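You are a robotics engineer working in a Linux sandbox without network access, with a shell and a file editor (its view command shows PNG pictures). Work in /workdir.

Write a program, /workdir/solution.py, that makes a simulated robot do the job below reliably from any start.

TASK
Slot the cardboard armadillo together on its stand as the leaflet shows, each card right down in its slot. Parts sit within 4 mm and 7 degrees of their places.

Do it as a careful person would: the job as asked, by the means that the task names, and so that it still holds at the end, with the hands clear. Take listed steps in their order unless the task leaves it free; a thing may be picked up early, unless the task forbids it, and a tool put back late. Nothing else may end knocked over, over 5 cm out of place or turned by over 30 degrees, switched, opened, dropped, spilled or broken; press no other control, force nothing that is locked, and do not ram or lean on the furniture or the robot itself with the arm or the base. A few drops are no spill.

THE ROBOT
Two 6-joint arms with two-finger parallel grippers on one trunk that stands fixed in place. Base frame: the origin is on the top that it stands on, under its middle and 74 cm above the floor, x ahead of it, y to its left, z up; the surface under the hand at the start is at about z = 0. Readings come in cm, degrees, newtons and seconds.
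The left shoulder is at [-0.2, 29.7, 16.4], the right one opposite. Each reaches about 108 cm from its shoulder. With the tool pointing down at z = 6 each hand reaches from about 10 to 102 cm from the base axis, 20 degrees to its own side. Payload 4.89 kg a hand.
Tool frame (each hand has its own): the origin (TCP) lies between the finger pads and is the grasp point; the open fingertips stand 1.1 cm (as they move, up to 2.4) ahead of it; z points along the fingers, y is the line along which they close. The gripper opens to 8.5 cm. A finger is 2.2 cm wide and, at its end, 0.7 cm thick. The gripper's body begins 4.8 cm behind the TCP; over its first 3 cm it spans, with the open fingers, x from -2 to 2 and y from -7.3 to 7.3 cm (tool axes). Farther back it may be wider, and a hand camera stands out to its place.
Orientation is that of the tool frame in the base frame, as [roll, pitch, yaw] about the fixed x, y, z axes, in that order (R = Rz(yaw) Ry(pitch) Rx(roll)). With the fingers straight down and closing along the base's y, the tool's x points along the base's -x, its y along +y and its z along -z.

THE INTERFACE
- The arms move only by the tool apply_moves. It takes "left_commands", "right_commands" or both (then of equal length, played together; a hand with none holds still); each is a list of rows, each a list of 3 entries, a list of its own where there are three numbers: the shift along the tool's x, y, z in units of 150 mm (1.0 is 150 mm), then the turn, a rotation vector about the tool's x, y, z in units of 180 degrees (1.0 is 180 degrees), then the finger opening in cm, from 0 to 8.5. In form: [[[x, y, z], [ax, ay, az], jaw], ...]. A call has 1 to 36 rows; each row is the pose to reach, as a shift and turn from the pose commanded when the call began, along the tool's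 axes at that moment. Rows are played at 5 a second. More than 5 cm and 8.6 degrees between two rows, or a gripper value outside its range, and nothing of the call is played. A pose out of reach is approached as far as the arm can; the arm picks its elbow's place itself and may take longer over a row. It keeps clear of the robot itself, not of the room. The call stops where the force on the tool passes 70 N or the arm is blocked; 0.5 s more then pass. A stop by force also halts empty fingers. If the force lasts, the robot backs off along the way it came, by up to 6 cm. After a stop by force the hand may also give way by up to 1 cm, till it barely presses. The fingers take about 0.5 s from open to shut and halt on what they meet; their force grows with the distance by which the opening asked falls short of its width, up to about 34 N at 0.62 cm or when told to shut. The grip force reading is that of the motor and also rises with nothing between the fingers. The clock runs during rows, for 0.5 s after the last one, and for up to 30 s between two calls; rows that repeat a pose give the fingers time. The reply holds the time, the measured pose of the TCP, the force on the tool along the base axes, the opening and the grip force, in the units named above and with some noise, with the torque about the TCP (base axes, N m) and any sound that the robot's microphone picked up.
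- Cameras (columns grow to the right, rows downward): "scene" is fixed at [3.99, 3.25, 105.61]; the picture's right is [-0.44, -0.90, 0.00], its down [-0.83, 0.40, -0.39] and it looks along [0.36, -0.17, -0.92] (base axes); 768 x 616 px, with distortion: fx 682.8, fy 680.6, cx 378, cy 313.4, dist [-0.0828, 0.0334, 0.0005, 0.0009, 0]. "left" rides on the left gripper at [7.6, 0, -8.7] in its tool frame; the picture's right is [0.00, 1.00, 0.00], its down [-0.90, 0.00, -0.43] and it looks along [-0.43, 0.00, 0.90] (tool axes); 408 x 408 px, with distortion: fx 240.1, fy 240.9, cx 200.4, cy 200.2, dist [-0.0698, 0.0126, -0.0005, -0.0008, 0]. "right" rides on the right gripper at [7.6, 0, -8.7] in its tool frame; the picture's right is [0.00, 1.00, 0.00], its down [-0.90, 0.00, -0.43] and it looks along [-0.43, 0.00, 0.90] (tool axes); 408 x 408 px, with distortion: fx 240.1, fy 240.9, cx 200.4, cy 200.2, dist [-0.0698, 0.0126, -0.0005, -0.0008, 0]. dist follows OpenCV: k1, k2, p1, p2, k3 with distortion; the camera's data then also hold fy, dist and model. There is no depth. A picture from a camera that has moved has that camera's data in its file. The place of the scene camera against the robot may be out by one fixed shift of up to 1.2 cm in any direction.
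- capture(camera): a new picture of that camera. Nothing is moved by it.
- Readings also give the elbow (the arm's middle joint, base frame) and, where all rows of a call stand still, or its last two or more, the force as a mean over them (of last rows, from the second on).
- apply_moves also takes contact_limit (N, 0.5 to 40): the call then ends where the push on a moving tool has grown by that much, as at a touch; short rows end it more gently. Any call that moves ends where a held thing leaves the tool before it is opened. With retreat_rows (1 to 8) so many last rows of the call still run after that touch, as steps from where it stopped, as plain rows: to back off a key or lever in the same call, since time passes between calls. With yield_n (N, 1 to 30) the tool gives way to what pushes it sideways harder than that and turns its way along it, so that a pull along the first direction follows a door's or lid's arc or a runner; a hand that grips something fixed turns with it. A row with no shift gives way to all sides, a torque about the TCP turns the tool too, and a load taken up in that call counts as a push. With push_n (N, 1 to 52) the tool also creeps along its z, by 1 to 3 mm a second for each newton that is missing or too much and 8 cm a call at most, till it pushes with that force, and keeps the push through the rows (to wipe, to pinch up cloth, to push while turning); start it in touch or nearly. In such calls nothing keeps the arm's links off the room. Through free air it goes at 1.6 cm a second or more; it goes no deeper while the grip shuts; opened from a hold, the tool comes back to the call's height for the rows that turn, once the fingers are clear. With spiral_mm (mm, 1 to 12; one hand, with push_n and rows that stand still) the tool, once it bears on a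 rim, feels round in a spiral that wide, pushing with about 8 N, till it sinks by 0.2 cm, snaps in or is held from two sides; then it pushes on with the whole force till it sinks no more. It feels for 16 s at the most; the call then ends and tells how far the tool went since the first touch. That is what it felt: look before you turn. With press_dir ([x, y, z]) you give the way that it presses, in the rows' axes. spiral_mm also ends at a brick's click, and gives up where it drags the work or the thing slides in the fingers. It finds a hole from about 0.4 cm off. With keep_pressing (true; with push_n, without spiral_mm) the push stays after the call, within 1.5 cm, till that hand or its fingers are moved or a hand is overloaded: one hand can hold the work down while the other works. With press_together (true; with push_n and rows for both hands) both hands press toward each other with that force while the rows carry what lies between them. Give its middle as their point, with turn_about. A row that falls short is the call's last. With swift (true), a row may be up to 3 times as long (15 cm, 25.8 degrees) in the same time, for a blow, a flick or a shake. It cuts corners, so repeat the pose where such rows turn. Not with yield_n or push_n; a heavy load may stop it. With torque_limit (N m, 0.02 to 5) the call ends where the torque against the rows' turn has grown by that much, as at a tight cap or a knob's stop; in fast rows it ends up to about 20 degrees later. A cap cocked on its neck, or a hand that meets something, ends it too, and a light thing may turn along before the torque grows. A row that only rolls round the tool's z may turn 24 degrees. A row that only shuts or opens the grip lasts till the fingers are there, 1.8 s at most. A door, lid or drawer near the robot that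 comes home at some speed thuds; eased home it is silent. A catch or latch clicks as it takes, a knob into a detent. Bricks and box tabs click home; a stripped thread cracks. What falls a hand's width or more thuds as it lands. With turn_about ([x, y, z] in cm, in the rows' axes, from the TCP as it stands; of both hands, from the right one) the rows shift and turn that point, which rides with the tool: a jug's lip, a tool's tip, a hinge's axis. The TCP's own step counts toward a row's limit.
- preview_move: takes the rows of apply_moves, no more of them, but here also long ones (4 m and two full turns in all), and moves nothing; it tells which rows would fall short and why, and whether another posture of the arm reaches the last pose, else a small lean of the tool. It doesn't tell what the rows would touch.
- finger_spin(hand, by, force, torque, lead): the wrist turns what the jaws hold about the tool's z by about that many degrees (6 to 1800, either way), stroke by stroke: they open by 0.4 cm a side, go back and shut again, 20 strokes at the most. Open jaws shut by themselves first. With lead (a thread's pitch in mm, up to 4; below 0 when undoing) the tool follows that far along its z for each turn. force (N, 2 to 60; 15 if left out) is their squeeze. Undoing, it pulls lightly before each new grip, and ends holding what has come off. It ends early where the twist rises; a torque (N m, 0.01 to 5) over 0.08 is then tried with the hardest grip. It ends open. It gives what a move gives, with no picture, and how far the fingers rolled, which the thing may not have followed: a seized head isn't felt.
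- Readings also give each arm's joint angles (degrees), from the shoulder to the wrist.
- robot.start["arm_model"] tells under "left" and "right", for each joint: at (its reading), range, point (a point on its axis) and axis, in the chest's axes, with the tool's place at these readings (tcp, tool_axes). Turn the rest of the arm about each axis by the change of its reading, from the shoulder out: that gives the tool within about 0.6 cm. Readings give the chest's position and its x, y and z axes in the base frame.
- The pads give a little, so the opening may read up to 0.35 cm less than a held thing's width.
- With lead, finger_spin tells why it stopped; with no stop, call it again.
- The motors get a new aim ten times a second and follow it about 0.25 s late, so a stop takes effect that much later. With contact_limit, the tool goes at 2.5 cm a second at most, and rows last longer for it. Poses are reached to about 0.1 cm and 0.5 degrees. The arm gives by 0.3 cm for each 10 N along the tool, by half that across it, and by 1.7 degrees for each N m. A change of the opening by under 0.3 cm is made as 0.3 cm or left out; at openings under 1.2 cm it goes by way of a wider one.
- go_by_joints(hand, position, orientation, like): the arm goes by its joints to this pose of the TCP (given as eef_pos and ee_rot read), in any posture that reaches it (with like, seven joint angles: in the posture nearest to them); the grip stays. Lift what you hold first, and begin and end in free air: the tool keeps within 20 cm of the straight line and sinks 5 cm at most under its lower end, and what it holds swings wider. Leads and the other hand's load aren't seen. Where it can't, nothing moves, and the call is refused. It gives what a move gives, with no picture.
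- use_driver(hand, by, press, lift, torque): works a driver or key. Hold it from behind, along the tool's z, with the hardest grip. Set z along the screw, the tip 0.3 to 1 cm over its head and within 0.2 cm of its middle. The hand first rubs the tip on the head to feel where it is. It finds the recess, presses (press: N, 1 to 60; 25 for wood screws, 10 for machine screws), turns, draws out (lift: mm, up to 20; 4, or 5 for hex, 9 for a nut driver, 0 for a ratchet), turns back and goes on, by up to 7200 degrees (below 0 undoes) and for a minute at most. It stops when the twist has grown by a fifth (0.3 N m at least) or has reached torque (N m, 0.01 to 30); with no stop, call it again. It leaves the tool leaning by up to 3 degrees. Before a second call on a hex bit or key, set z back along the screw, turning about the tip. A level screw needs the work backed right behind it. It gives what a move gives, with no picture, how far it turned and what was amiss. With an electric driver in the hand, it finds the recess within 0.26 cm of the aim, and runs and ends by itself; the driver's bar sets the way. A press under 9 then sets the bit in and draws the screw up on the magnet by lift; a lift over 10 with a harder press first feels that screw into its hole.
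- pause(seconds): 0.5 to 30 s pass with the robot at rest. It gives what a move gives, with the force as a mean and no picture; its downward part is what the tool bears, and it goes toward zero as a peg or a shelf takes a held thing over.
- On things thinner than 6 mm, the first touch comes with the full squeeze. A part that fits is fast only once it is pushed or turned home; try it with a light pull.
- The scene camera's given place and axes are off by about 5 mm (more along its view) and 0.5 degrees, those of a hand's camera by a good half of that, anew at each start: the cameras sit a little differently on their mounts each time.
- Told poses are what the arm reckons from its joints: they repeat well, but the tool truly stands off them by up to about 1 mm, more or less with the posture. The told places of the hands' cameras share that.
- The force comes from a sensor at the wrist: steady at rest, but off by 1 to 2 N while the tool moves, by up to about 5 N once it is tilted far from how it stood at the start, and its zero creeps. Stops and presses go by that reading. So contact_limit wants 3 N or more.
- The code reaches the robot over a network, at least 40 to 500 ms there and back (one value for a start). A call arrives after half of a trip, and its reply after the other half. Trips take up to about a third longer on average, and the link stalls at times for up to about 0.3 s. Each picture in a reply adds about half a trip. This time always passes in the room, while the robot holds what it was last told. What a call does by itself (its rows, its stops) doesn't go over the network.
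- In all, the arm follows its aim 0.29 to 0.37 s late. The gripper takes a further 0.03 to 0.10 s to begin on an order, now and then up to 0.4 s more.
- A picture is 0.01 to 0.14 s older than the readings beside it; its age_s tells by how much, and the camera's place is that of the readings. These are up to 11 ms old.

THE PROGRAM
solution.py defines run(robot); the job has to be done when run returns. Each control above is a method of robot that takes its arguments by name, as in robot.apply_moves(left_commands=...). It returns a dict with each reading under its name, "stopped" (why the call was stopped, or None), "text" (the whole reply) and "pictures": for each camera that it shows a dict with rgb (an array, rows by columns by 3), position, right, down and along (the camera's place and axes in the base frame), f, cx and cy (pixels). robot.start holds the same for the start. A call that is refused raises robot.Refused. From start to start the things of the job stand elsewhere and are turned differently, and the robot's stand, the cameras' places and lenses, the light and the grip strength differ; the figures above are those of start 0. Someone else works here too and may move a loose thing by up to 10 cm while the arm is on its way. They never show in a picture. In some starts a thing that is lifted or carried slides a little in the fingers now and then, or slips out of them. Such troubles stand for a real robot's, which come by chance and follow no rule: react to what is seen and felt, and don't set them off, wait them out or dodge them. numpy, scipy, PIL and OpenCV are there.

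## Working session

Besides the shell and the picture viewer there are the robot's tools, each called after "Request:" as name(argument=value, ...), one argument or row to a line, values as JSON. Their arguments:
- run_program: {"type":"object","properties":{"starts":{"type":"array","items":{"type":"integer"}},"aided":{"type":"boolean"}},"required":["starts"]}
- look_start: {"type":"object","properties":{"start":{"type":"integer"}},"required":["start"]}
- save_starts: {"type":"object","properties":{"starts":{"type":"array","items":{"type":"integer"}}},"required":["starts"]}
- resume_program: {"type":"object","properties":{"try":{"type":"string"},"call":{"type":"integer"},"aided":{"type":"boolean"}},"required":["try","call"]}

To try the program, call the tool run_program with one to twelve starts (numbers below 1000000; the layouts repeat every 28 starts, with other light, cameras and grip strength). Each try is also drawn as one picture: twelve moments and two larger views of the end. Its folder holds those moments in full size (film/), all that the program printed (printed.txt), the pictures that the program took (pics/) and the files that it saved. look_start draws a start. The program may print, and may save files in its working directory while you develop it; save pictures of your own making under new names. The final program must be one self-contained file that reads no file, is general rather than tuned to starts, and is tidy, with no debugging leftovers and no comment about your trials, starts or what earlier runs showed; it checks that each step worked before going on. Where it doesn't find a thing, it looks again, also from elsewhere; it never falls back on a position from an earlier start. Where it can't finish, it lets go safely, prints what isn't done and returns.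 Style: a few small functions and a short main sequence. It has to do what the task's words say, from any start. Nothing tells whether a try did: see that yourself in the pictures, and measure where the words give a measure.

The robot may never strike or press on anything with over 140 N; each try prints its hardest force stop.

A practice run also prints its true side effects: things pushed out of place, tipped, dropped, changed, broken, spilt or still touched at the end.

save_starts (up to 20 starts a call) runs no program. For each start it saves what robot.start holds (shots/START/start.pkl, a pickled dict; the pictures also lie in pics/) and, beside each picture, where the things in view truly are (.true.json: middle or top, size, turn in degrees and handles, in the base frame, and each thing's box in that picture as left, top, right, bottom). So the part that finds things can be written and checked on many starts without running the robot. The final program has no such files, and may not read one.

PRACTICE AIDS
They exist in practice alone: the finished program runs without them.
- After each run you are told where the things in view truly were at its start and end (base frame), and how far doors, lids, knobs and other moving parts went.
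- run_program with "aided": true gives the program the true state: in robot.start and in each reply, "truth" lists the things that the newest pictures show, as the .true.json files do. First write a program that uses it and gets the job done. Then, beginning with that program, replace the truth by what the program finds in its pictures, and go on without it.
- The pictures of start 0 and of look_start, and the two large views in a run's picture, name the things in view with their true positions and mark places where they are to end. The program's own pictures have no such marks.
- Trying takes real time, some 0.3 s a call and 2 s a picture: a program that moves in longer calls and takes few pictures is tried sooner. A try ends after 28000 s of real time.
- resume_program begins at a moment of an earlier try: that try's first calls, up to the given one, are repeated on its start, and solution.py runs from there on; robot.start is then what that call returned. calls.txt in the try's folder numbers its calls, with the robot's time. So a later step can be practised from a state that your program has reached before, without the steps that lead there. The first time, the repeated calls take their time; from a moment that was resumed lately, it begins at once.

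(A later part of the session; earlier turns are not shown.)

```bash
cd /workdir; sed -n 1,470p dev/main.py
```

```text
"""Slots the cardboard armadillo together. Lengths are in cm, angles in degrees, poses are 4x4 matrices."""
import copy
from collections import namedtuple
from contextlib import suppress
from itertools import product

import cv2
import numpy as np
from numpy.linalg import inv, norm
from scipy.optimize import least_squares
from scipy.spatial import KDTree
from scipy.spatial.transform import Rotation as Rot


class Failed(Exception):
    """The job cannot go on."""


class Setback(Exception):
    """This go went wrong, but another one may work."""


# ---------------------------------------------------------------- geometry

def frame(at=(0, 0, 0), turn=(0, 0, 0)):
    pose = np.eye(4)
    pose[:3, :3] = Rot.from_rotvec(np.array(turn, float), degrees=True).as_matrix()
    pose[:3, 3] = at
    return pose


def place(pose, points):
    return points @ pose[:3, :3].T + pose[:3, 3]


def moved(pose, dofs, amounts):
    full = np.zeros(6)
    full[list(dofs)] = amounts
    return pose @ frame(full[:3], full[3:])


def apart(a, b, lever=0):
    """Distance between two poses; a turn counts as it moves the end of the lever."""
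    return norm((a - b) * (lever, lever, lever, 1))


def raised(pose, by):
    return frame((0, 0, by)) @ pose


def at_height(pose, z):
    return raised(pose, z - pose[2, 3])


def upright(at, yaw=0.0, lean=0.0, roll=0.0):
    """Tool pose pointing down; its camera looks toward yaw, and the fingers tip that way by lean."""
    return frame(at, (0, 0, yaw)) @ frame(turn=(roll, 0, 0)) @ frame(turn=(0, 180 - lean, 0))


def heading(pose, centre=0.0):
    return (np.degrees(np.arctan2(-pose[0, 1], pose[1, 1])) - centre + 180) % 360 - 180 + centre


HALF_TURN = frame(turn=(0, 0, 180))
FLAT, IN_PLANE = (0, 1, 5), (0, 2, 4)


# ---------------------------------------------------------------- the kit

class Shape:
    """A flat outline with a thickness, kept as points with outward normals."""

    def __init__(self, colour, corners, axes, thickness, step, holes=()):
        self.colour = colour
        plane = np.eye(3)[list(axes)]
        self.half = np.cross(*plane) * thickness / 2
        points, normals, rims = [], [], []
        for k, ring in enumerate(map(np.array, (corners, *holes))):
            for a, b in zip(ring, np.roll(ring, -1, 0)):
                n = round(norm(b - a) / step)
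                points += [(a + (i + 0.5) / n * (b - a)) @ plane for i in range(n)]
                normals += [np.array([b[1] - a[1], a[0] - b[0]]) @ plane / norm(b - a)] * n
                rims += [k > 0] * n
        self.points, self.normals, self.rims = map(np.array, (points, normals, rims))
        self.middle = self.points.mean(0)

    def part(self, keep):
        part = copy.copy(self)
        part.points, part.normals, part.rims = self.points[keep], self.normals[keep], self.rims[keep]
        return part

    def skin(self, pose):
        """Points all over both faces."""
        spokes = self.points[::2] - self.middle
        face = np.vstack([self.middle + spokes * t for t in np.linspace(0, 1, int(abs(spokes).max() / 0.7))])
        return place(pose, np.vstack([face + self.half, face - self.half]))

    def walls(self, pose, eye):
        """At which points the side wall shows from eye."""
        return (((place(inv(pose), eye) - self.points) * self.normals).sum(1) > 0) & ~self.rims

    def outline(self, pose, eye):
        """The silhouette as seen from eye: of each edge the near or the far rim."""
        near = self.half * np.sign(place(inv(pose), eye) @ self.half)
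        return self.points + near * np.where(self.walls(pose, eye), -1, 1)[:, None]


def box(w, h, x=0.0, y=0.0):
    return [(x - w / 2, y - h / 2), (x + w / 2, y - h / 2), (x + w / 2, y + h / 2), (x - w / 2, y + h / 2)]


def mirrored(colour, right):
    return Shape(colour, right + [(-u, z) for u, z in right[::-1]], (0, 2), 0.5, 0.25)


def slotted(colour, slot, flank):
    return mirrored(colour, [(0.3, slot), (0.3, 0)] + flank)


def dome(colour, width, height, slot):
    arc = [(width / 2 * np.cos(a), 1.2 + (height - 1.2) * np.sin(a)) for a in np.radians(np.arange(0, 90, 11))]
    return slotted(colour, slot, [(width / 2 - 0.28, 0)] + arc)


def notch(s, right, floor, left):
    return [(s + 0.45, right), (s + 0.3, right - 0.4), (s + 0.3, floor), (s - 0.3, floor), (s - 0.3, left - 0.4), (s - 0.45, left)]


STAND = Shape('wood', box(19, 11), (0, 1), 2.4, 0.5, [box(0.6, 6, x)[::-1] for x in (-3.9, 3.9)])
BASES = {'stand': STAND, 'body board': Shape('ground', box(31, 18), (0, 1), 0.6, 1.0),
         'band board': Shape('ground', box(28, 20), (0, 1), 0.6, 1.0)}
TABLE = Shape('ground', box(30, 30), (0, 1), 0, 0.5)
LEAFLET = Shape('any', box(60, 30, -4, 15), (1, 2), 0, 0.7)
HOLDER = Shape('wood', box(3.3, 2.2), (0, 1), 1.3, 0.5)
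LEG = mirrored('brown', [(0.05, 2.9), (0.8, 2.55), (1.2, 1.8), (1.2, 0), (2.9, 0), (2.9, 3.9), (2.4, 6), (1.6, 6.8), (0.3, 6.8), (0.3, 5)])
BODY = Shape('brown', [(-14.9, 0.1), (-11, 0.7), (-8.4, 0), (-4.2, 0), (-4.2, 1.4), (-3.6, 1.4), (-3.6, 0), (3.6, 0), (3.6, 1.4), (4.2, 1.4),
              (4.2, 0), (8.8, 0), (11.1, 1.1), (14.4, 0.75), (14.8, 1.15), (12.6, 2.97), *notch(10.4, 4.05, 2.7, 4.2), (9.5, 4.3),
              *notch(7.8, 5.25, 3.7, 5.7), (6.3, 6.2), *notch(5.2, 6.4, 4.8, 6.7), *notch(2.6, 7.05, 5.4, 7.2), *notch(0, 7.35, 5.6, 7.35),
              *notch(-2.6, 7.2, 5.4, 7.05), *notch(-5.2, 6.7, 4.8, 6.4), (-6.3, 6.2), *notch(-7.8, 5.7, 3.7, 5.25), (-8.5, 5.0),
              (-9.4, 3.7), *notch(-10.4, 3.55, 2.1, 3.25), (-13.3, 1.9)], (0, 2), 0.5, 0.25)
LARGE_SILVER, LARGE_GOLD = dome('silver', 10.4, 8.7, 5.2), dome('gold', 9.2, 8.3, 4.8)
SMALL_SILVER, SMALL_GOLD = dome('silver', 7.8, 7.5, 4.0), dome('gold', 6.2, 6.2, 2.7)
TAIL = slotted('black', 1.45, [(1.1, 0), (1.85, 0.9), (2.2, 2.1), (1.9, 3.4), (1.1, 4.2), (0.1, 4.6)])
EARS = slotted('brown', 1.45, [(1.5, 0), (1.95, 1.35), (1.75, 3.2), (2.4, 4.75), (2.2, 6.55), (1.1, 5.35), (0.1, 4.5)])
GRIPPER = np.array([(x * (1.1 if z > -1.8 else 2), y * (2.4 if z > -1.8 else 4.4), z)
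                    for x in np.linspace(-1, 1, 5) for y in np.linspace(-1, 1, 7) for z in np.arange(2.4, -10, -0.7)])
PADS = Shape('black', box(2.2, 3.6, 0, 0.6), (0, 2), 1.9, 0.15)
PADS = PADS.part(PADS.points[:, 2] > -1.1)
TIP = 2.4

# holder: its place on the board; bite: where the fingertips sit on it; s, z: its foot's place along and over the stand;
# lead: how far over that place it first meets the work
Card = namedtuple('Card', 'name shape board holder bite s z lead')

# tool: its pose in the card's frame
Grip = namedtuple('Grip', 'cost width tool')


def steps(head_left):
    """The cards in the leaflet's order; s counts toward the head."""
    left = 1 if head_left else -1
    return [Card('first leg card', LEG, 'body board', (6, -5.5), (0, 3.2), 3.9, 1.0, 1.4),
            Card('second leg card', LEG, 'body board', (6, 0), (0, 3.2), -3.9, 1.0, 1.4),
            Card('body card', BODY, 'body board', (0, 6), (0, 3.2), 0, 4.6, 3.2),
            Card('large silver band', LARGE_SILVER, 'band board', (-7, -2.4), (2.0, 4.4), 0, 5.0, 7.0),
            Card('first large gold band', LARGE_GOLD, 'band board', (7, -2.4), (2.0, 4.7), 2.6, 5.2, 6.7),
            Card('second large gold band', LARGE_GOLD, 'band board', (-7, -7.2), (2.0, 4.7), -2.6, 5.2, 6.7),
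            Card('first small silver band', SMALL_SILVER, 'band board', (-7, 7.2), (1.9, 4.2), 5.2 * left, 5.4, 5.9),
            Card('second small silver band', SMALL_SILVER, 'band board', (-7, 2.4), (1.9, 4.2), -5.2 * left, 5.4, 5.9),
            Card('first small gold band', SMALL_GOLD, 'band board', (7, 7.2), (1.8, 3.3), 7.8 * left, 5.6, 4.7),
            Card('second small gold band', SMALL_GOLD, 'band board', (7, 2.4), (1.8, 3.3), -7.8 * left, 5.6, 4.7),
            Card('tail ring', TAIL, 'body board', (-6, -5.5), (1.7, 2.4), -10.4, 5.25, 2.9),
            Card('ear card', EARS, 'body board', (-6, 0), (1.7, 2.4), 10.4, 5.85, 3.0)]


def tip_ahead(opening):
    """How far the fingertips stand ahead of the TCP."""
    return np.sqrt(5.715 ** 2 - (opening / 2 - 0.58) ** 2) - 3.285


def room(points, tool, opening):
    """How far the points stay from the fingers, knuckles and camera of a hand that comes along its z to the pose tool."""
    x, y, z = place(inv(tool), points).T
    back, out = tip_ahead(opening) - z, abs(y) - opening / 2
    parts = [(abs(x) - 1.1, -out, out - 0.7, -back), (abs(x) - 1.1, -out, out - 1.35, 0.65 - back),
             (abs(x) - 2, out - 3.1, 4.2 - back), (abs(x - 3) - 7.5, abs(y) - 4.5, 8.3 - back)]
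    return min(np.max(part, 0).min() for part in parts)


def way_in(grasp):
    """The poses before a grasp: high over it, and a little behind it."""
    back = grasp @ frame((0, 0, -8))
    return at_height(back, max(20, back[2, 3] + 4)), back


def bite(card, lean=0):
    """The tool's pose in the frame of a card that it holds ready for its slot."""
    return upright((card.bite[0], 0, card.bite[1]), 0, lean) @ frame((0, 0, -TIP))


def sits_well(card, held):
    """Whether the fingers still have enough of the card, and stand clear of its slot."""
    u, _, z = place(inv(held), np.array([0, 0, TIP]))
    near = norm(np.subtract((abs(u), z), card.bite)) < 0.45 * (card.shape.points[:, 2].max() - card.bite[1])
    return near and held[2, 2] < -0.89 and (card.bite[0] == 0 or abs(u) > 1.45)


def can_stand(tool):
    """Whether a card that the tool holds so can be stood on its foot."""
    return tool[2, 2] < -0.7


def face_grips(card):
    """Ways to take a loose card by its faces."""
    for side in (np.eye(4), HALF_TURN):
        yield from (Grip(abs(lean) / 5, 0.5, side @ bite(card, lean)) for lean in range(-24, 25, 8))
        for angle, x in product(range(0, 360, 15), np.arange(-6, 6.1, 0.75)):
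            axes = side @ frame(card.shape.middle, (0, angle, 0)) @ frame((x, 0, 0))
            points = place(inv(axes), card.shape.points)
            strip = points[abs(points[:, 0]) < 0.4, 2]
            if len(strip) and np.ptp(strip) > 3:
                yield Grip(25 + abs(x), 0.5, axes @ frame((0, 0, strip.min() + 1.8 - TIP)))


def edge_grips(card):
    """Ways to take a lying card by its edges; the more askew the edges are to the pads, the worse."""
    for side, angle in product((np.eye(4), HALF_TURN), range(0, 360, 5)):
        axes = frame(turn=(0, angle, 0)) @ side @ frame(turn=(90, 0, 0))
        points, normals = card.shape.points @ axes[:3, :3], card.shape.normals @ axes[:3, :3]
        for x in np.arange(points[:, 0].min() + 1, points[:, 0].max() - 1, 0.25):
            strip = abs(points[:, 0] - x) < 1.1
            ends = [strip & (y > y[strip].max() - 0.05) for y in (-points[:, 1], points[:, 1])]
            a, b = (points[end].mean(0) for end in ends)
            faces = -normals[ends[0]].mean(0), normals[ends[1]].mean(0)
            askew = max(np.degrees(np.arccos(min(1, face @ (b - a) / norm(face) / norm(b - a)))) for face in faces)
            width = b[1] - a[1]
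            if askew < 28 and 3 < width < 7.9:
                tool = axes @ frame((x, (a[1] + b[1]) / 2, 0.22 - tip_ahead(width)))
                yield Grip(askew + abs(x - points[:, 0].mean()), width, tool)


# ---------------------------------------------------------------- seeing

class View:
    """A picture with its camera, and masks of the colours that matter."""

    def __init__(self, pic, fix):
        self.pic = pic
        axes = Rot.from_matrix(np.column_stack([pic['right'], pic['down'], pic['along']]))
        self.told = frame(pic['position'], axes.as_rotvec(degrees=True))
        self.pose = self.told @ fix
        self.rgb = cv2.GaussianBlur(pic['rgb'].astype(np.float32), (0, 0), 0.7)
        tint = np.log((self.rgb[..., ::2] + 12) / (self.rgb[..., 1:2] + 12))
        green = (tint[..., 0] < -0.15) & (tint[..., 1] < 0.08)
        tint -= np.median(tint[green], 0) if green.mean() > 0.02 else (-0.39, -0.09)
        red, blue = tint[..., 0], tint[..., 1]
        self.mat = np.float32(norm(tint, axis=2) < 0.16)
        self.blue = np.float32(norm(tint - (0.15, 0.36), axis=2) < 0.16)
        self.ground = np.maximum(self.mat, self.blue)
        dark, gold = self.rgb.mean(2) < 0.45 * np.median(self.rgb), blue < 0.3 - 1.05 * red
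        self.colours = {'gold': gold, 'brown': (red > 0.61) & ~gold, 'silver': (blue > 0.1) & ~dark, 'black': (red < 0.48) & dark}
        self.wood = np.float32((red > 0.27) & (red < 0.61) & ~gold)

    def project(self, points, camera=None):
        q = place(inv(self.pose if camera is None else camera), points)
        x, y = np.moveaxis(np.clip(q[..., :2] / np.maximum(q[..., 2:], 1e-3), -1.5, 1.5), -1, 0)
        k1, k2, p1, p2, k3 = self.pic['dist']
        r = x * x + y * y
        g = 1 + r * (k1 + r * (k2 + r * k3))
        return np.stack([self.pic['f'] * (x * g + 2 * p1 * x * y + p2 * (r + 2 * x * x)) + self.pic['cx'],
                         self.pic['fy'] * (y * g + 2 * p2 * x * y + p1 * (r + 2 * y * y)) + self.pic['cy']], -1)

    def strays(self, colour, things):
        """Masks of what may be a card of this colour, being neither ground nor one of the things, and of all else."""
        known = self.ground > 0
        for shape, pose in things:
            pixels = self.project(shape.skin(pose)).round().astype(np.int32)
            pixels = pixels[(abs(pixels - 204) < 270).all(1)]
            if shape.colour != 'ground' and len(pixels):
                area = cv2.fillConvexPoly(np.zeros(known.shape, np.uint8), cv2.convexHull(pixels), 1) > 0
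                known |= area if shape.colour in (colour, 'any') else area & ~self.colours[colour]
        known = cv2.dilate(np.float32(known), None)
        return 1 - known, known


def sample(image, pixels):
    return cv2.remap(image, pixels.astype(np.float32), None, cv2.INTER_LINEAR,
                     borderMode=cv2.BORDER_CONSTANT, borderValue=(np.nan,) * 4)


def search(masked, shape, pose, dofs, span, step, swing, tick):
    """The pose on a grid that best has, for each (view, mask, mask), the first inside the outline and the second outside."""
    shifts = np.arange(-round(span / step), round(span / step) + 1) * step
    grid = np.zeros((len(shifts) ** 2, 3))
    grid[:, dofs[:2]] = np.dstack(np.meshgrid(shifts, shifts)).reshape(-1, 2)
    grid = grid[np.argsort(norm(grid, axis=1))]
    every, best = max(1, len(shape.points) // 70), (-1, pose)
    for angle in sorted(np.arange(-round(swing / tick), round(swing / tick) + 1) * tick, key=abs):
        turn, score = frame(shape.middle, np.eye(3)[dofs[2] - 3] * angle) @ frame(-shape.middle), 0
        for view, *masks in masked:
            points = shape.outline(pose @ turn, view.pose[:3, 3])
            inner, outer = (sample(mask, view.project(place(pose, place(turn, (points + shape.normals * d)[::every]) + grid[:, None])))
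                            for mask, d in zip(masks, (-step, step)))
            score += np.nan_to_num(inner * outer).mean(1) / len(masked)
        if score.max() > best[0]:
            best = score.max(), pose @ frame(grid[score.argmax()]) @ turn
    return best


def match(view, shape, pose, reach):
    """Outline points, the strongest edge within reach pixels of each, its direction and its weight."""
    if shape is STAND:
        shape = shape.part(~shape.walls(pose, view.pose[:3, 3]))
    points = shape.outline(pose, view.pose[:3, 3])
    pixels = view.project(place(pose, points))
    ahead, out = (view.project(place(pose, points + d * 0.01)) - pixels for d in (np.cross(shape.normals, shape.half), shape.normals))
    normals = ahead[:, ::-1] * (1, -1) / (norm(ahead, axis=1)[:, None] + 1e-12)
    normals *= np.sign((normals * out).sum(1))[:, None]
    offsets = np.arange(-reach - 1, reach + 1.1, 0.5)
    profile = sample(view.rgb, pixels[:, None] + offsets[:, None] * normals[:, None])
    slope = np.nan_to_num(norm(profile[:, 2:] - profile[:, :-2], axis=2))
    before, here, after = slope[:, :-2], slope[:, 1:-1], slope[:, 2:]
    peaks = here * ((here >= before) & (here > after)) / (1 + (offsets[2:-2] / reach) ** 2)
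    i = np.flatnonzero(peaks.max(1) > 4)
    k = peaks.argmax(1)[i]
    offset = offsets[2:-2][k] + 0.25 * (after[i, k] - before[i, k]) / (2 * here[i, k] - before[i, k] - after[i, k])
    return points[i], pixels[i] + offset[:, None] * normals[i], normals[i], np.minimum(here[i, k] / 20, 1)


def misses(view, found, pose, camera=None):
    points, pixels, normals, _ = found
    return ((pixels - view.project(place(pose, points), camera)) * normals).sum(1)


def refine(views, shape, pose, dofs, reaches=(5, 3, 2), stiff=0.3):
    """Fits the outline to the pictures' edges; gives the pose and the share of the outline that is matched."""
    for reach in reaches:
        pairs = [(view, match(view, shape, pose, reach)) for view in views]
        fit = least_squares(lambda x: np.concatenate([misses(v, f, moved(pose, dofs, x)) * f[3] for v, f in pairs] + [x * stiff]),
                            np.zeros(len(dofs)), loss='cauchy', f_scale=reach / 5)
        pose = moved(pose, dofs, fit.x)
    return pose, np.mean([(np.abs(misses(v, f, pose)) < 1).sum() for v, f in pairs]) / len(shape.points)


def locate(view, shape, guess, span, swing):
    """Pose of the stand or a board, or None."""
    masked = [(view, view.wood, view.ground) if shape is STAND else (view, view.blue, view.mat)]
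    guesses = guess, search(masked, shape, guess, FLAT, span, 1.0, swing, 6)[1]
    score, pose = max((search(masked, shape, pose, FLAT, 1.5, 0.3, 6, 1.5) for pose in guesses), key=lambda fit: fit[0])
    pose, share = refine([view], shape, pose, FLAT)
    d = inv(guess) @ pose
    print('  locate %d score %.2f share %.2f' % (len(shape.points), score, share), d[:2, 3].round(2), round(heading(d), 2))
    return pose if score > 0.2 and share > 0.25 else None


def locate_card(view, shape, guess):
    """Pose of a card that is held up against the mat and may have slid in its plane, or None."""
    masked = [(view, 1 - view.ground, view.ground)]
    guesses = guess, search(masked, shape, guess, IN_PLANE, 4, 0.4, 90, 5)[1]
    guesses = [search(masked, shape, pose, IN_PLANE, 0.6, 0.15, 6, 1.5)[1] for pose in guesses]
    pose, share = max((refine([view], shape, pose, IN_PLANE, (4, 2)) for pose in guesses), key=lambda fit: fit[1])
    d = inv(guess) @ pose
    print('  held share %.2f' % share, d[[0, 2], 3].round(2), round(np.degrees(np.arctan2(d[0, 2], d[2, 2])), 1))
    return pose if share > 0.5 else None


def locate_leaflet(view):
    """Pose of the leaflet, which leans back from where the mat goes out of sight."""
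    floor = np.array([[(x, y, 0) for y in range(-10, 3)] for x in np.arange(40, 64, 0.25)])
    bare = np.nan_to_num(sample(view.mat, view.project(floor))).mean(1) > 0.4
    return frame((floor[bare, 0, 0].max(initial=40), 0, 0), (0, 28, 0))


def overlap(masked, shape, at, turns, margin):
    """For many poses of the shape's middle at once, how well the first masks lie inside its outline and the second outside."""
    every, score = len(shape.points) // 40, 0
    rings = [(shape.points - shape.middle + shape.normals * d)[::every] @ turns.swapaxes(1, 2) + at[:, None] for d in (-margin, margin)]
    for view, *masks in masked:
        inner, outer = (sample(mask, view.project(ring)) for mask, ring in zip(masks, rings))
        score += np.nan_to_num(inner * outer).mean(1) / len(masked)
    return score * (rings[0][..., 2].min(1) > -margin)


def swarm(masked, shape, spot):
    """Distinct poses near spot that suit the masks, the best first: random ones, bettered step by step."""
    rng, poses = np.random.default_rng(0), []
    at = rng.uniform((spot[0] - 18, spot[1] - 18, 0), (spot[0] + 18, spot[1] + 18, 17), (30000, 8, 3))
    solid = np.mean([np.nan_to_num(sample(cv2.blur(stray, (5, 5)), view.project(at))) for view, stray, _ in masked], 0)
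    at = rng.choice(at.reshape(-1, 3), 30000, p=(solid.ravel() ** 4 + 1e-9) / (solid ** 4 + 1e-9).sum(dtype=float))
    turns = Rot.random(len(at), rng).as_matrix()
    for count, margin in ((1500, 1.0), (400, 0.7), (150, 0.5), (80, 0.35)):
        score = overlap(masked, shape, at, turns, margin)
        at, turns, score = (values[np.argsort(-score)[:count]] for values in (at, turns, score))
        for _ in range(25):
            wobble = rng.normal(0, margin * rng.random((count, 1)), (count, 6))
            tried = at + wobble[:, :3], turns @ Rot.from_rotvec(wobble[:, 3:] / np.ptp(shape.points, axis=0)[[2, 0, 0]] * 3).as_matrix()
            new = overlap(masked, shape, *tried, margin)
            at[new > score], turns[new > score], score = tried[0][new > score], tried[1][new > score], np.maximum(new, score)
    for k in np.argsort(-score):
        pose = frame(at[k], Rot.from_matrix(turns[k]).as_rotvec(degrees=True)) @ frame(-shape.middle)
        poses += [pose] * all(apart(pose, other) > 1 for other in poses)
    return poses


def flattened(shape, pose):
    """The nearest pose in which the card lies flat on the table or on a board."""
    middle = place(pose, shape.middle)
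    level = Rot.align_vectors([(0, 0, np.sign(pose[2, 1]))], [pose[:3, 1]])[0].as_rotvec(degrees=True)
    return frame((*middle[:2], 0.25 if middle[2] < 0.7 else 0.85), level) @ frame(-middle) @ pose


def locate_fallen(views, shape, spot, things, likely):
    """Pose of a card that has come to rest anyhow near spot or in one of the likely poses, or None."""
    masked, fits = [(view, *view.strays(shape.colour, things)) for view in views], []
    for pose in [search(masked, shape, pose, IN_PLANE, 1.5, 0.3, 20, 5)[1] for pose in likely] + swarm(masked, shape, spot)[:11]:
        pose = refine(views, shape, pose, range(6), (5, 3))[0]
        pose, share = refine(views, shape, search(masked, shape, pose, IN_PLANE, 0.6, 0.3, 180, 6)[1], range(6), (3, 2))
        fits.append((overlap(masked, shape, place(pose, shape.middle[None]), pose[None, :3, :3], 0.4)[0], share, pose))
    score, share, pose = max(fits, key=lambda fit: fit[0] + fit[1])
    flat, flat_share = refine(views, shape, flattened(shape, pose), IN_PLANE, (3, 2))
    if apart(flat, pose, 7) < 1.3 and flat_share > share - 0.17:
        pose = flat
    print('  fallen share %.2f' % share, place(pose, shape.middle).round(2), 'tilt %.0f' % np.degrees(np.arccos(min(1, abs(pose[2, 1])))), 'score %.2f' % score)
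    return pose if score > 0.2 and share > 0.5 else None


def calibrate(views, stand):
    """The camera's true place on its hand, from several views of the stand; None if they disagree."""
    poses = [search([(view, view.wood, view.ground)], STAND, stand, FLAT, 2, 0.3, 3, 1.5)[1] for view in views]
    poses = [refine([view], STAND, pose, FLAT)[0] for view, pose in zip(views, poses)]
    x = np.zeros(10)
    for scale in (1.5, 0.6, 0.35, 0.35):
        found = [match(view, STAND, pose, 3) for view, pose in zip(views, poses)]

        def residuals(x):
            fix, pose = frame(x[:3], x[3:6]), moved(stand, FLAT, x[6:9])
            return np.concatenate([(misses(v, f, pose, v.told @ fix) - x[9]) * f[3] for v, f in zip(views, found)] + [x[:6] * 0.5])

        x = least_squares(residuals, x, loss='cauchy', f_scale=scale).x
        poses = [moved(stand, FLAT, x[6:9])] * len(views)
        for view in views:
            view.pose = view.told @ frame(x[:3], x[3:6])
    shares = [(np.abs(misses(v, f, poses[0])) < 1).sum() / len(STAND.points) for v, f in zip(views, found)]
    print('cal', x.round(2), np.round(shares, 2))
    return frame(x[:3], x[3:6]) if min(shares) > 0.35 else None


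# ---------------------------------------------------------------- moving

class Hand:
    reading = None
    spot = None  # where the card in work was last held or seen, once it has left its holder

    def __init__(self, robot, name, side):
        self.robot, self.name, self.side = robot, name, side
        self.jaw, self.fix, self.held, self.centre = 8.5, np.eye(4), None, -35 * side
        self.home, self.ahead = upright((40, 52 * side, 34)), upright((56, 38 * side, 42))
        self.meeting = upright((32, 4 * side, 26), -20 * side, 0, -45 * side)

    def read(self, what):
        return Hand.reading[f'{self.name}_{what}']

    @property
    def pose(self):
        return frame(self.read('eef_pos'), Rot.from_euler('xyz', self.read('ee_rot'), degrees=True).as_rotvec(degrees=True))

    def twist(self, pose):
        return abs(heading(pose, self.centre) - self.centre)

    def wrist(self, tool):
```

```bash
cd /workdir; sed -n 470,960p dev/main.py
```

```text
    def wrist(self, tool):
        """The middles of the wrist's joints, with the tool at this pose."""
        middle = place(tool, np.array([0, 0, -24]))
        across = np.cross((0, 0, 1), middle - (6, 42 * self.side, 0))
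        inward = np.cross(across, tool[:3, 2])
        return np.cumsum([middle, 10 * inward / norm(inward), 12.7 * self.side * across / norm(across)], 0)

    def path(self, start, goal, step):
        """Poses along a straight line; the wrist turns the way round that its joint allows."""
        yaws = [heading(pose, self.centre) for pose in (start, goal)]
        tilts = [frame(turn=(0, 0, -yaw)) @ pose for yaw, pose in zip(yaws, (start, goal))]
        tilt = Rot.from_matrix((inv(tilts[0]) @ tilts[1])[:3, :3]).as_rotvec(degrees=True)
        shift, yaw = goal[:3, 3] - start[:3, 3], yaws[1] - yaws[0]
        n = int(max(norm(shift) / step, (abs(yaw) + norm(tilt)) / 8)) + 1
        return [frame(shift * t) @ start @ frame(turn=start[2, :3] * yaw * t) @ frame(turn=tilt * t) for t in np.arange(1, n + 1) / n]

    def rows(self, poses):
        steps = [inv(self.pose) @ pose for pose in poses]
        return {self.name + '_commands': [[(s[:3, 3] / 15).tolist(), (Rot.from_matrix(s[:3, :3]).as_rotvec() / np.pi).tolist(), self.jaw]
                                          for s in steps]}

    def reaches(self, grasp):
        """Whether the arm gets to the grasp and through the poses before it, with a little to spare."""
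        poses = [frame((-0.7, 0, 0)) @ pose for pose in (*way_in(grasp), grasp)]
        return self.twist(grasp) < 160 and 'fall short' not in self.robot.preview_move(**self.rows(poses))['text']

    def play(self, poses, **limits):
        """One call; False if a touch ended it."""
        try:
            Hand.reading = self.robot.apply_moves(**self.rows(poses), **limits)
        except self.robot.Refused as refusal:
            raise Setback(refusal) from refusal
        if self.held is not None:
            Hand.spot = self.pose[:3, 3]
            if not self.holds():
                self.held = None
                raise Setback('it slipped out of the fingers')
        if Hand.reading['stopped'] and not limits:
            raise Setback(Hand.reading['stopped'])
        return not Hand.reading['stopped']

    def move(self, *goals, step=4.0, **limits):
        """Goes through the poses; True if it got to the last one."""
        poses = [self.pose]
        for goal in goals:
            poses += self.path(poses[-1], goal, step)
        poses = poses[1:] + poses[-1:]
        calls = [poses[k:k + 36] for k in range(0, len(poses), 36)]
        return all(self.play(call, **limits) and apart(self.pose, call[-1], 5) < 0.5 for call in calls)

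    def reach(self, *goals):
        if not self.move(*goals):
            raise Setback(f'the {self.name} hand cannot get there')

    def push_down(self, goal, force):
        """Goes slowly down to just under goal; gives how far over it the hand was stopped."""
        self.move(raised(goal, -0.5), step=0.3, contact_limit=force)
        return self.pose[2, 3] - goal[2, 3]

    def grip(self, opening):
        self.jaw, self.held = opening, None
        self.play([self.pose] * 3)

    def holds(self):
        width = self.read('gripper_width')
        return 0.3 < width < 0.8 if self.jaw == 0 else width > self.jaw + 0.1 and self.read('grasp_force') > 6

    def release(self):
        self.grip(min(self.jaw + 1.6, 8.5))

    def approach(self, grasp, opening):
        self.jaw = opening
        self.reach(*way_in(grasp))

    def close_on(self, grasp):
        """Feels its way to the grasp and shuts the fingers on a card's faces."""
        if not self.move(grasp, contact_limit=6):
            raise Setback(f'the {self.name} fingers could not get round the card')
        self.grip(0)
        if not self.holds():
            raise Setback(f'the {self.name} fingers found no card')

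    def take(self, pose, tool, opening):
        """Grips the card at pose by its faces."""
        self.approach(pose @ tool, opening)
        self.close_on(pose @ tool)
        self.held = inv(self.pose) @ pose

    def pinch(self, pose, grip):
        """Grips the lying card at pose by its edges, no harder than need be; the fingertips feel for what it lies on."""
        grasp = pose @ grip.tool
        self.approach(grasp, min(grip.width + 0.9, 8.5))
        advance = tip_ahead(grip.width) - tip_ahead(self.jaw)
        if self.move(grasp @ frame((0, 0, -1)), contact_limit=6):
            self.move(grasp @ frame((0, 0, advance + 0.5)), step=0.2, contact_limit=3.5)
        print('  touch %.2f' % (advance - (inv(grasp) @ self.pose)[2, 3]))
        if (inv(grasp) @ self.pose)[2, 3] < advance - 0.35:
            raise Setback('the fingers could not get round its edges')
        self.move(self.pose @ frame((0, 0, -advance)))
        while not self.holds() or self.read('grasp_force') < 15:
            if self.jaw < grip.width - 1:
                raise Setback('it was not between the fingers')
            self.grip(self.jaw - 0.35)
        print('  pinched', round(grip.width, 2), self.read('gripper_width'), self.read('grasp_force'))
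        self.held = inv(self.pose) @ pose

    def lift(self):
        """Raises the held card over all else, and away from the shoulder."""
        self.move(raised(self.pose, 3), step=1.0)
        self.move(frame((np.clip(32 - self.pose[0, 3], 0, 5), 0, 0)) @ at_height(self.pose, max(20, self.pose[2, 3] + 3)))

    def go_home(self):
        if apart(self.pose, self.home) > 1:
            back = self.pose @ frame((0, 0, -6 * (self.held is None and self.pose[2, 3] < 30)))
            self.move(back, at_height(back, max(back[2, 3], 25)), self.home)

    def look(self):
        return View(self.robot.capture(camera=self.name)['pictures'][self.name], self.fix)


# ---------------------------------------------------------------- the job

class Job:
    def __init__(self, robot):
        Hand.reading = robot.start
        self.left, self.right = self.hands = Hand(robot, 'left', 1), Hand(robot, 'right', -1)
        self.places, self.fitted = {}, {}

    def other(self, hand):
        return self.right if hand is self.left else self.left

    @property
    def body(self):
        return self.places['stand'] @ self.fitted['body card'] if 'body card' in self.fitted else None

    def rest(self, card):
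        return self.places[card.board] @ frame((*card.holder, 0.3))

    def clutter(self, card):
        """Shape and pose of all that stands about, but for this card."""
        things = [(BASES.get(name, LEAFLET), pose) for name, pose in self.places.items()]
        for other in steps(True):
            things += [(HOLDER, self.rest(other) @ frame((x, 0, 0.65))) for x in ((-6, 6) if other.shape is BODY else (0,))]
            if other.name in self.fitted:
                things.append((other.shape, self.places['stand'] @ self.fitted[other.name]))
            elif other.name != card.name:
                things.append((other.shape, self.rest(other)))
        return things

    def scan(self, hand, name, guess):
        """Looks for the stand or a board in the part of the table round guess."""
        for aside, yaw in ((0, 0), (0, -60 * hand.side), (10, 0), (-10, 0)):
            hand.move(upright(guess[:3, 3] * (1, 1, 0) + (0, aside, 35), yaw))
            pose = locate(hand.look(), BASES[name], guess, 22, 90 if name == 'stand' else 42)
            if pose is not None:
                return pose
        raise Failed(f'the {name} is nowhere to be seen')

    def find(self, hand, name, yaw, height=26):
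        """Measures the stand or a board from right over it, following it if it has been moved."""
        for _ in range(4):
            last = self.places[name]
            hand.move(upright((*last[:2, 3], height), yaw) @ frame((-3, 0, 0)))
            pose = locate(hand.look(), BASES[name], last, 12, 24)
            self.places[name] = self.scan(hand, name, last) if pose is None else pose
            if pose is not None and apart(pose, last) < 2:
                return pose
        raise Failed(f'the {name} cannot be measured')

    def calibrate(self, hand):
        for _ in range(3):
            stand, views = self.find(hand, 'stand', hand.centre), []
            for yaw, z, aside in ((0, 24, 9), (0, 24, -9), (-120, 24, 0), (-120, 14, 0), (-30, 14, 0), (60, 14, 0), (130, 14, 0)):
                hand.move(upright((*stand[:2, 3], z), hand.centre + yaw) @ frame((0, aside, 0)))
                views.append(hand.look())
            fix = calibrate(views, stand)
            if fix is not None:
                hand.fix = fix
                return
        raise Failed(f'the {hand.name} camera gives no steady view of the stand')

    def survey(self):
        for hand in self.hands:
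            hand.move(at_height(hand.pose, 35), hand.home)
        for hand, name, y in ((self.left, 'body board', 20), (self.right, 'band board', -30)):
            self.places[name] = self.scan(hand, name, frame((33, y, 0.3)))
            if hand is self.left:
                self.places['stand'] = self.scan(hand, 'stand', frame((35, -6, 1.2)))
                self.places['leaflet'] = locate_leaflet(hand.look())
                print('  locate leaflet', self.places['leaflet'][0, 3])
            self.calibrate(hand)
            hand.go_home()

    def obstacles(self, card):
        return np.vstack([shape.skin(pose) for shape, pose in self.clutter(card)])

    def make_way(self, hand, pose):
        """Turns the other arm's shoulder away from where this hand is to reach."""
        if pose[0, 3] < 36 and pose[1, 3] * hand.side < -10:
            self.other(hand).move(self.other(hand).ahead)

    def pick(self, hand, card):
        hand.jaw = 2.0
        self.find(hand, card.board, heading(self.places[card.board]), 24)
        rest = self.rest(card)
        hand.move(upright((36, 0.7 * rest[1, 3], 22)))
        self.make_way(hand, rest)
        lean = next((lean for lean in (0, -15, -25) if hand.reaches(rest @ bite(card, lean))), -35)
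        print(card.name, hand.name, 'lean', lean)
        hand.take(rest, bite(card, lean), 2.0)
        hand.lift()

    def seek(self, card):
        """Pose of a fallen card, from four sides; the places nearest to where it was lost are searched first."""
        spots = [Hand.spot[:2]] + sorted(product((24, 46), (-50, -25, 0, 25, 50)), key=lambda spot: norm(spot - Hand.spot[:2]))
        for _ in range(13):
            spot, views = np.array(spots.pop(0) if spots else Hand.spot[:2]), []
            hand = self.left if spot[1] > 0 else self.right
            self.other(hand).go_home()
            hand.jaw = 8.5
            for yaw in (-135, -45, 45, 135):
                over = upright((*spot, 22), hand.centre + yaw) @ frame((10, 0, 0))
                over[:2, 3] = np.clip(over[:2, 3], (24 if abs(over[1, 3]) < 20 else 31, -55), (self.places['leaflet'][0, 3] - 3, 55))
                hand.move(over)
                views.append(hand.look())
            pose = locate_fallen(views, card.shape, spot, self.clutter(card), (self.rest(card), self.seat(card, 0)))
            if pose is not None:
                Hand.spot = place(pose, card.shape.middle)
                if norm(Hand.spot[:2] - spot) < 8:
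                    hand.go_home()
                    return pose
                spots.insert(0, Hand.spot[:2])
        raise Failed(f'the {card.name} has fallen and is nowhere to be seen')

    def plans(self, hand, card, pose, points):
        """Ways to take a loose card: cost, which hand, which grip, and where the working hand then takes it over."""
        points, giver = points[norm(points[:, :2] - Hand.spot[:2], axis=1) < 17], self.other(hand)
        for grip in (*face_grips(card), *edge_grips(card)):
            grasp = pose @ grip.tool
            if grasp[2, 2] < -0.64 and (free := room(points, grasp, min(grip.width + 0.9, 8.5))) > 0.1:
                cost = grip.cost + 8 * max(0, 1 - free) + 15 * (1 + grasp[2, 2])
                yield cost + 40 * (not can_stand(grip.tool)), hand, grip, None
                yield cost + 45, giver, grip, None
                taker = frame(turn=(0, 0, 180 * (grip.tool[1, 2] * hand.side < 0))) @ bite(card)
                spare = room(place(taker, GRIPPER), grip.tool, grip.width)
                if grip.width > 1 and spare > 0.25 and giver.twist(hand.meeting @ inv(taker) @ grip.tool) < 150:
                    yield cost + 3 * max(0, 1.5 - spare), giver, grip, taker

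    def choose(self, hand, card, pose, tried):
        """The best of the plans that is in reach, leaves the wrist clear, and has not failed before."""
        points = np.vstack([self.obstacles(card), TABLE.skin(frame((*Hand.spot[:2], 0)))]) - (0, 0, 0.25)
        plans = sorted(self.plans(hand, card, pose, points),
                       key=lambda plan: plan[0] + 20 * sum(apart(pose @ plan[2].tool, old, 2) < 1.5 for old in tried))
        tree = KDTree(points)
        plans = [plan for plan in plans if tree.query(plan[1].wrist(pose @ plan[2].tool))[0].min() > 7.5]
        for cost, picker, grip, taker in plans[:10] + plans[10::len(plans) // 30 + 1]:
            self.make_way(picker, pose)
            if picker.reaches(pose @ grip.tool):
                print('  plans', f'{len(plans)}:{cost:.0f}{picker.name[0]}{"F" if grip.width < 1 else "E"}{"" if taker is None else "H"}')
                tried.append(pose @ grip.tool)
                return picker, grip, taker
        raise Failed(f'the {card.name} lies where it cannot be taken')

    def draw_out(self, hand, card):
        """Lifts a loose card, first drawing it out sideways if it lies under the model."""
        x, y, z = place(inv(self.places['stand']) @ hand.pose @ hand.held, card.shape.points).T
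        side, start = np.sign(y.mean()), raised(hand.pose, 0.8)
        under = self.body is not None and abs(x).min() < 15 and z.min() < 3.4
        out = frame(self.places['stand'][:3, 1] * side * max(0, 5.6 - (y * side).min()) * under) @ start
        hand.move(start, out, step=1.0, contact_limit=8)
        hand.lift()

    def set_down(self, hand, card, turn):
        """Brings the held card down on the clearest bit of the table, with the tool turned as given."""
        outline = place(turn @ hand.held, card.shape.points[::4])
        centred = frame((*-outline.mean(0)[:2], -outline[:, 2].min()))
        points = self.obstacles(card)
        tree = KDTree(points[:, :2])

        def merit(spot):
            clear = tree.query(place(spot @ centred, outline)[:, :2])[0].min()
            return min(clear, 5) + min(room(points, spot @ centred @ turn, hand.jaw + 1.6), 3) - 0.1 * apart(spot, frame((32, 0, 0)))

        spots = product(np.arange(20, self.places['leaflet'][0, 3], 3), range(-24, 52 if card.shape is BODY else 25, 3), (-45, 0, 45))
        tool = max((frame((x, y, 0), (0, 0, yaw)) for x, y, yaw in spots), key=merit) @ centred @ turn
        print('  lay', tool[:2, 3].round(1), round(heading(tool)))
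        hand.reach(at_height(hand.pose, 26), at_height(tool, 26), raised(tool, 2.5))
        hand.push_down(tool, 4)

    def lay_down(self, hand, card):
        """Leaves the card lying on the table."""
        self.set_down(hand, card, upright((0, 0, 0), 0, 0, -25 * hand.side * (hand.jaw == 0)))
        hand.release()
        hand.move(hand.pose @ frame((0, 0, -6)), step=1.5)

    def regrip(self, hand, card):
        """Stands the card on the table and slides the loosened fingers to their proper place on it."""
        side = frame(turn=(0, 0, 180 * (hand.held[1, 1] < 0)))
        self.set_down(hand, card, side @ inv(hand.held))
        pose = at_height(hand.pose @ hand.held, 0)
        hand.grip(1.3)
        hand.close_on(pose @ side @ bite(card))
        hand.held = inv(hand.pose) @ pose
        hand.lift()

    def hand_over(self, giver, hand, taker):
        """The giver holds the card out by its edges, and the hand takes it by its faces."""
        offer = hand.meeting @ inv(taker) @ inv(giver.held)
        giver.reach(at_height(giver.pose, offer[2, 3]), offer)
        hand.take(giver.pose @ giver.held, taker, 1.9)
        giver.release()

    def retrieve(self, hand, card, tried):
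        """Gets a fallen card into the hand, or at least to a better place."""
        pose = self.seek(card)
        picker, grip, taker = self.choose(hand, card, pose, tried)
        if Hand.spot[2] > 7 and self.body is not None:
            self.hold_body(self.other(picker))
        if grip.width > 1:
            picker.pinch(pose, grip)
        else:
            picker.take(pose, grip.tool, 1.4)
        self.draw_out(picker, card)
        if taker is not None:
            self.hand_over(picker, hand, taker)
        elif picker is not hand or not can_stand(grip.tool):
            self.lay_down(picker, card)

    def inspect(self, hand, card):
        """Measures the card's pose in the hand, as the other hand's camera sees it beside the finger pads."""
        eye = self.other(hand)
        eye.jaw = 8.5
        for x in (38, 32, 44):
            hand.move(upright((x, 21 * hand.side, 27), -35 * hand.side, 0, -28 * hand.side))
            middle = place(hand.pose @ hand.held, card.shape.middle)
            eye.move(upright(middle, 55 * hand.side, 27) @ frame((1.0, 0, -9.4)))
            view = eye.look()
            eye.move(eye.home)
            tool, _ = refine([view], PADS, hand.pose, (0, 2), (3, 2))
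            pose = locate_card(view, card.shape, tool @ hand.held)
            if pose is not None:
                hand.held = inv(tool) @ pose
                return
        raise Setback('it cannot be made out in the hand')

    def seat(self, card, flip):
        """Where the card belongs, by the stand."""
        base = self.places['stand'] if self.body is None else self.body @ frame((0, 0, -3.4))
        return base @ frame((card.s, 0, card.z - 1.2), (0, 0, 90 * (card.shape is not BODY) + flip))

    def hold_body(self, hand):
        """Holds the body card by the end on this hand's side, so that it cannot tip."""
        s = 12.9 * np.sign(self.body[1, 0] * hand.side)
        end = self.body @ frame((s, 0, 0.2), (0, 0, 180 * (s < 0)))
        grasp = end @ upright((0, 0, 0), 0, -18) @ frame((0, 0, -TIP))
        if hand.twist(grasp) > 125:
            grasp = end @ upright((0, 0, TIP), 180)
        hand.jaw = 2.0
        hand.reach(at_height(grasp, 25), raised(grasp, 3.5))
        hand.close_on(grasp)

    def sight(self, hand, card, flip):
        """The card's seat as seen from close over it."""
        view = hand.look()
        if self.body is None:
            stand = locate(view, STAND, self.places['stand'], 2, 6)
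            if stand is None:
                raise Setback('the stand has been moved')
            self.places['stand'] = stand
            return self.seat(card, flip)
        body, share = refine([view], BODY.part(BODY.points[:, 0] * np.sign(card.s) >= abs(card.s) - 2), self.body, (1, 5), (3, 2), 1.0)
        d = inv(self.body) @ body
        print('  body share %.2f' % share, (place(d, np.array([card.s, 0, 0])) - (card.s, 0, 0))[:2].round(2), round(heading(d), 2))
        if share < 0.3:
            raise Setback('the body card is not where it was')
        return body @ inv(self.body) @ self.seat(card, flip)

    def lower(self, hand, card, seat):
        """Pushes the held card into its slot, trying a little to each side where it is blocked; gives what is left to go."""
        force, slack = (6, 0.06) if card.shape is LEG else (12, 0.13)
        gap = card.lead
        for x, y in ((0, 0), (0, 1), (0, -1), (1.5, 0), (-1.5, 0), (0, 2), (0, -2)):
            aim = seat @ frame((x * slack, y * slack, 0)) @ inv(hand.held)
            if not hand.move(raised(aim, gap + 0.4), contact_limit=force):
                break
            gap = hand.push_down(aim, force)
            print('  seat', (inv(seat) @ hand.pose @ hand.held)[:3, 3].round(2), bool(Hand.reading['stopped']))
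            if gap > 0.7 and card.shape is LEG:
                hand.play([hand.pose] * 2, push_n=8, spiral_mm=3, press_dir=(-hand.pose[2, :3]).tolist())
                gap = hand.pose[2, 3] - aim[2, 3]
                print('  spiral', (inv(seat) @ hand.pose @ hand.held)[:3, 3].round(2), Hand.reading['text'].split('chest axes')[-1][-250:])
            if gap < 0.7:
                return gap
        if gap > card.lead - 2.7:
            raise Setback('it does not go into its slot')
        return gap

    def press(self, hand, card, seat, gap):
        """Lets go, and pushes on the card's top with the shut fingertips to feel that it is right down."""
        points = card.shape.points
        top = upright(place(seat, np.array([0, 0, points[abs(points[:, 0]) < 1.15, 2].max() + TIP])), heading(hand.pose))
        hand.grip(1.3)
        hand.move(at_height(hand.pose, top[2, 3] + gap + 2.5), step=1.5)
        hand.jaw = 0
        hand.move(raised(top, gap + 2.5), raised(top, gap + 1.2))
        proud = hand.push_down(top, 12)
        print('  press %.2f' % proud, bool(Hand.reading['stopped']))
        hand.move(raised(hand.pose, 0.03 * hand.read('contact_force')[2]))
        hand.grip(1.3)  # shut fingertips can wedge in the card's top and take it along
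        if abs(proud) > 0.3:
            raise Setback('it is not right down in its slot')

    def insert(self, hand, card):
        flip = min((0, 180), key=lambda flip: hand.twist(self.seat(card, flip) @ inv(hand.held)))
        self.find(hand, 'stand', heading(self.seat(card, flip) @ inv(hand.held)))
        goal = self.seat(card, flip) @ inv(hand.held)
        hand.reach(at_height(goal, 26), raised(goal, {LEG: 8.5, BODY: 6}.get(card.shape, 15 - card.z)))
        if abs(card.s) > 4:
            self.hold_body(self.other(hand))
        seat = self.sight(hand, card, flip)
        self.press(hand, card, seat, self.lower(hand, card, seat))
        self.fitted[card.name] = inv(self.places['stand']) @ seat

    def withdraw(self):
        """The hands go home: first an empty one, last one that holds the body card."""
        for _ in range(3):
            with suppress(Setback):
                for hand in sorted(self.hands, key=lambda hand: hand.holds() * (1 + (hand.held is None))):
                    if hand.held is None and hand.holds():
                        hand.release()
                    hand.go_home()
                return
        raise Failed('the hands cannot be taken away')

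    def advance(self, hand, card, tried):
        """Takes the card one stage nearer to its slot, from wherever it is."""
        if self.other(hand).held is not None:
            return self.lay_down(self.other(hand), card)
        if Hand.spot is None:
            self.pick(hand, card)
        elif hand.held is None:
            return self.retrieve(hand, card, tried)
        self.inspect(hand, card)
        if sits_well(card, hand.held):
            return self.insert(hand, card)
        print('bad bite')
        return self.regrip(hand, card) if can_stand(inv(hand.held)) else self.lay_down(hand, card)

    def fit(self, card):
        """Has goes at the card till it is in its slot; after two that leave it unlifted, it counts as fallen."""
        by_left = self.body is None or abs(card.s) > 4 and card.s * self.body[1, 0] > 0
        Hand.spot, tried = None, []
        for go in range(16):
            if go == 2 and Hand.spot is None:
                Hand.spot = self.rest(card)[:3, 3]
            try:
                self.advance(self.left if by_left else self.right, card, tried)
            except Setback as setback:
                print(f'{card.name}: {setback}')
            self.withdraw()
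            if card.name in self.fitted:
                return
        raise Failed(f'the {card.name} could not be fitted')

    def give_up(self, trouble):
        """Puts down what is held, takes the hands away and tells what is left."""
        left = [card for card in steps(True) if card.name not in self.fitted]
        print(f'Stopped: {trouble}. Not fitted: {", ".join(card.name for card in left) or "nothing"}.')
        for hand in self.hands:
            with suppress(Setback):
                if hand.held is not None:
                    self.lay_down(hand, left[0])
        with suppress(Failed):
            self.withdraw()


def run(robot):
    job = Job(robot)
    try:
        job.survey()
        for card in steps(True)[:3]:
            job.fit(card)
        for card in steps(job.body[1, 0] > 0)[3:]:
            job.fit(card)
    except (Failed, Setback) as trouble:
        job.give_up(trouble)
```

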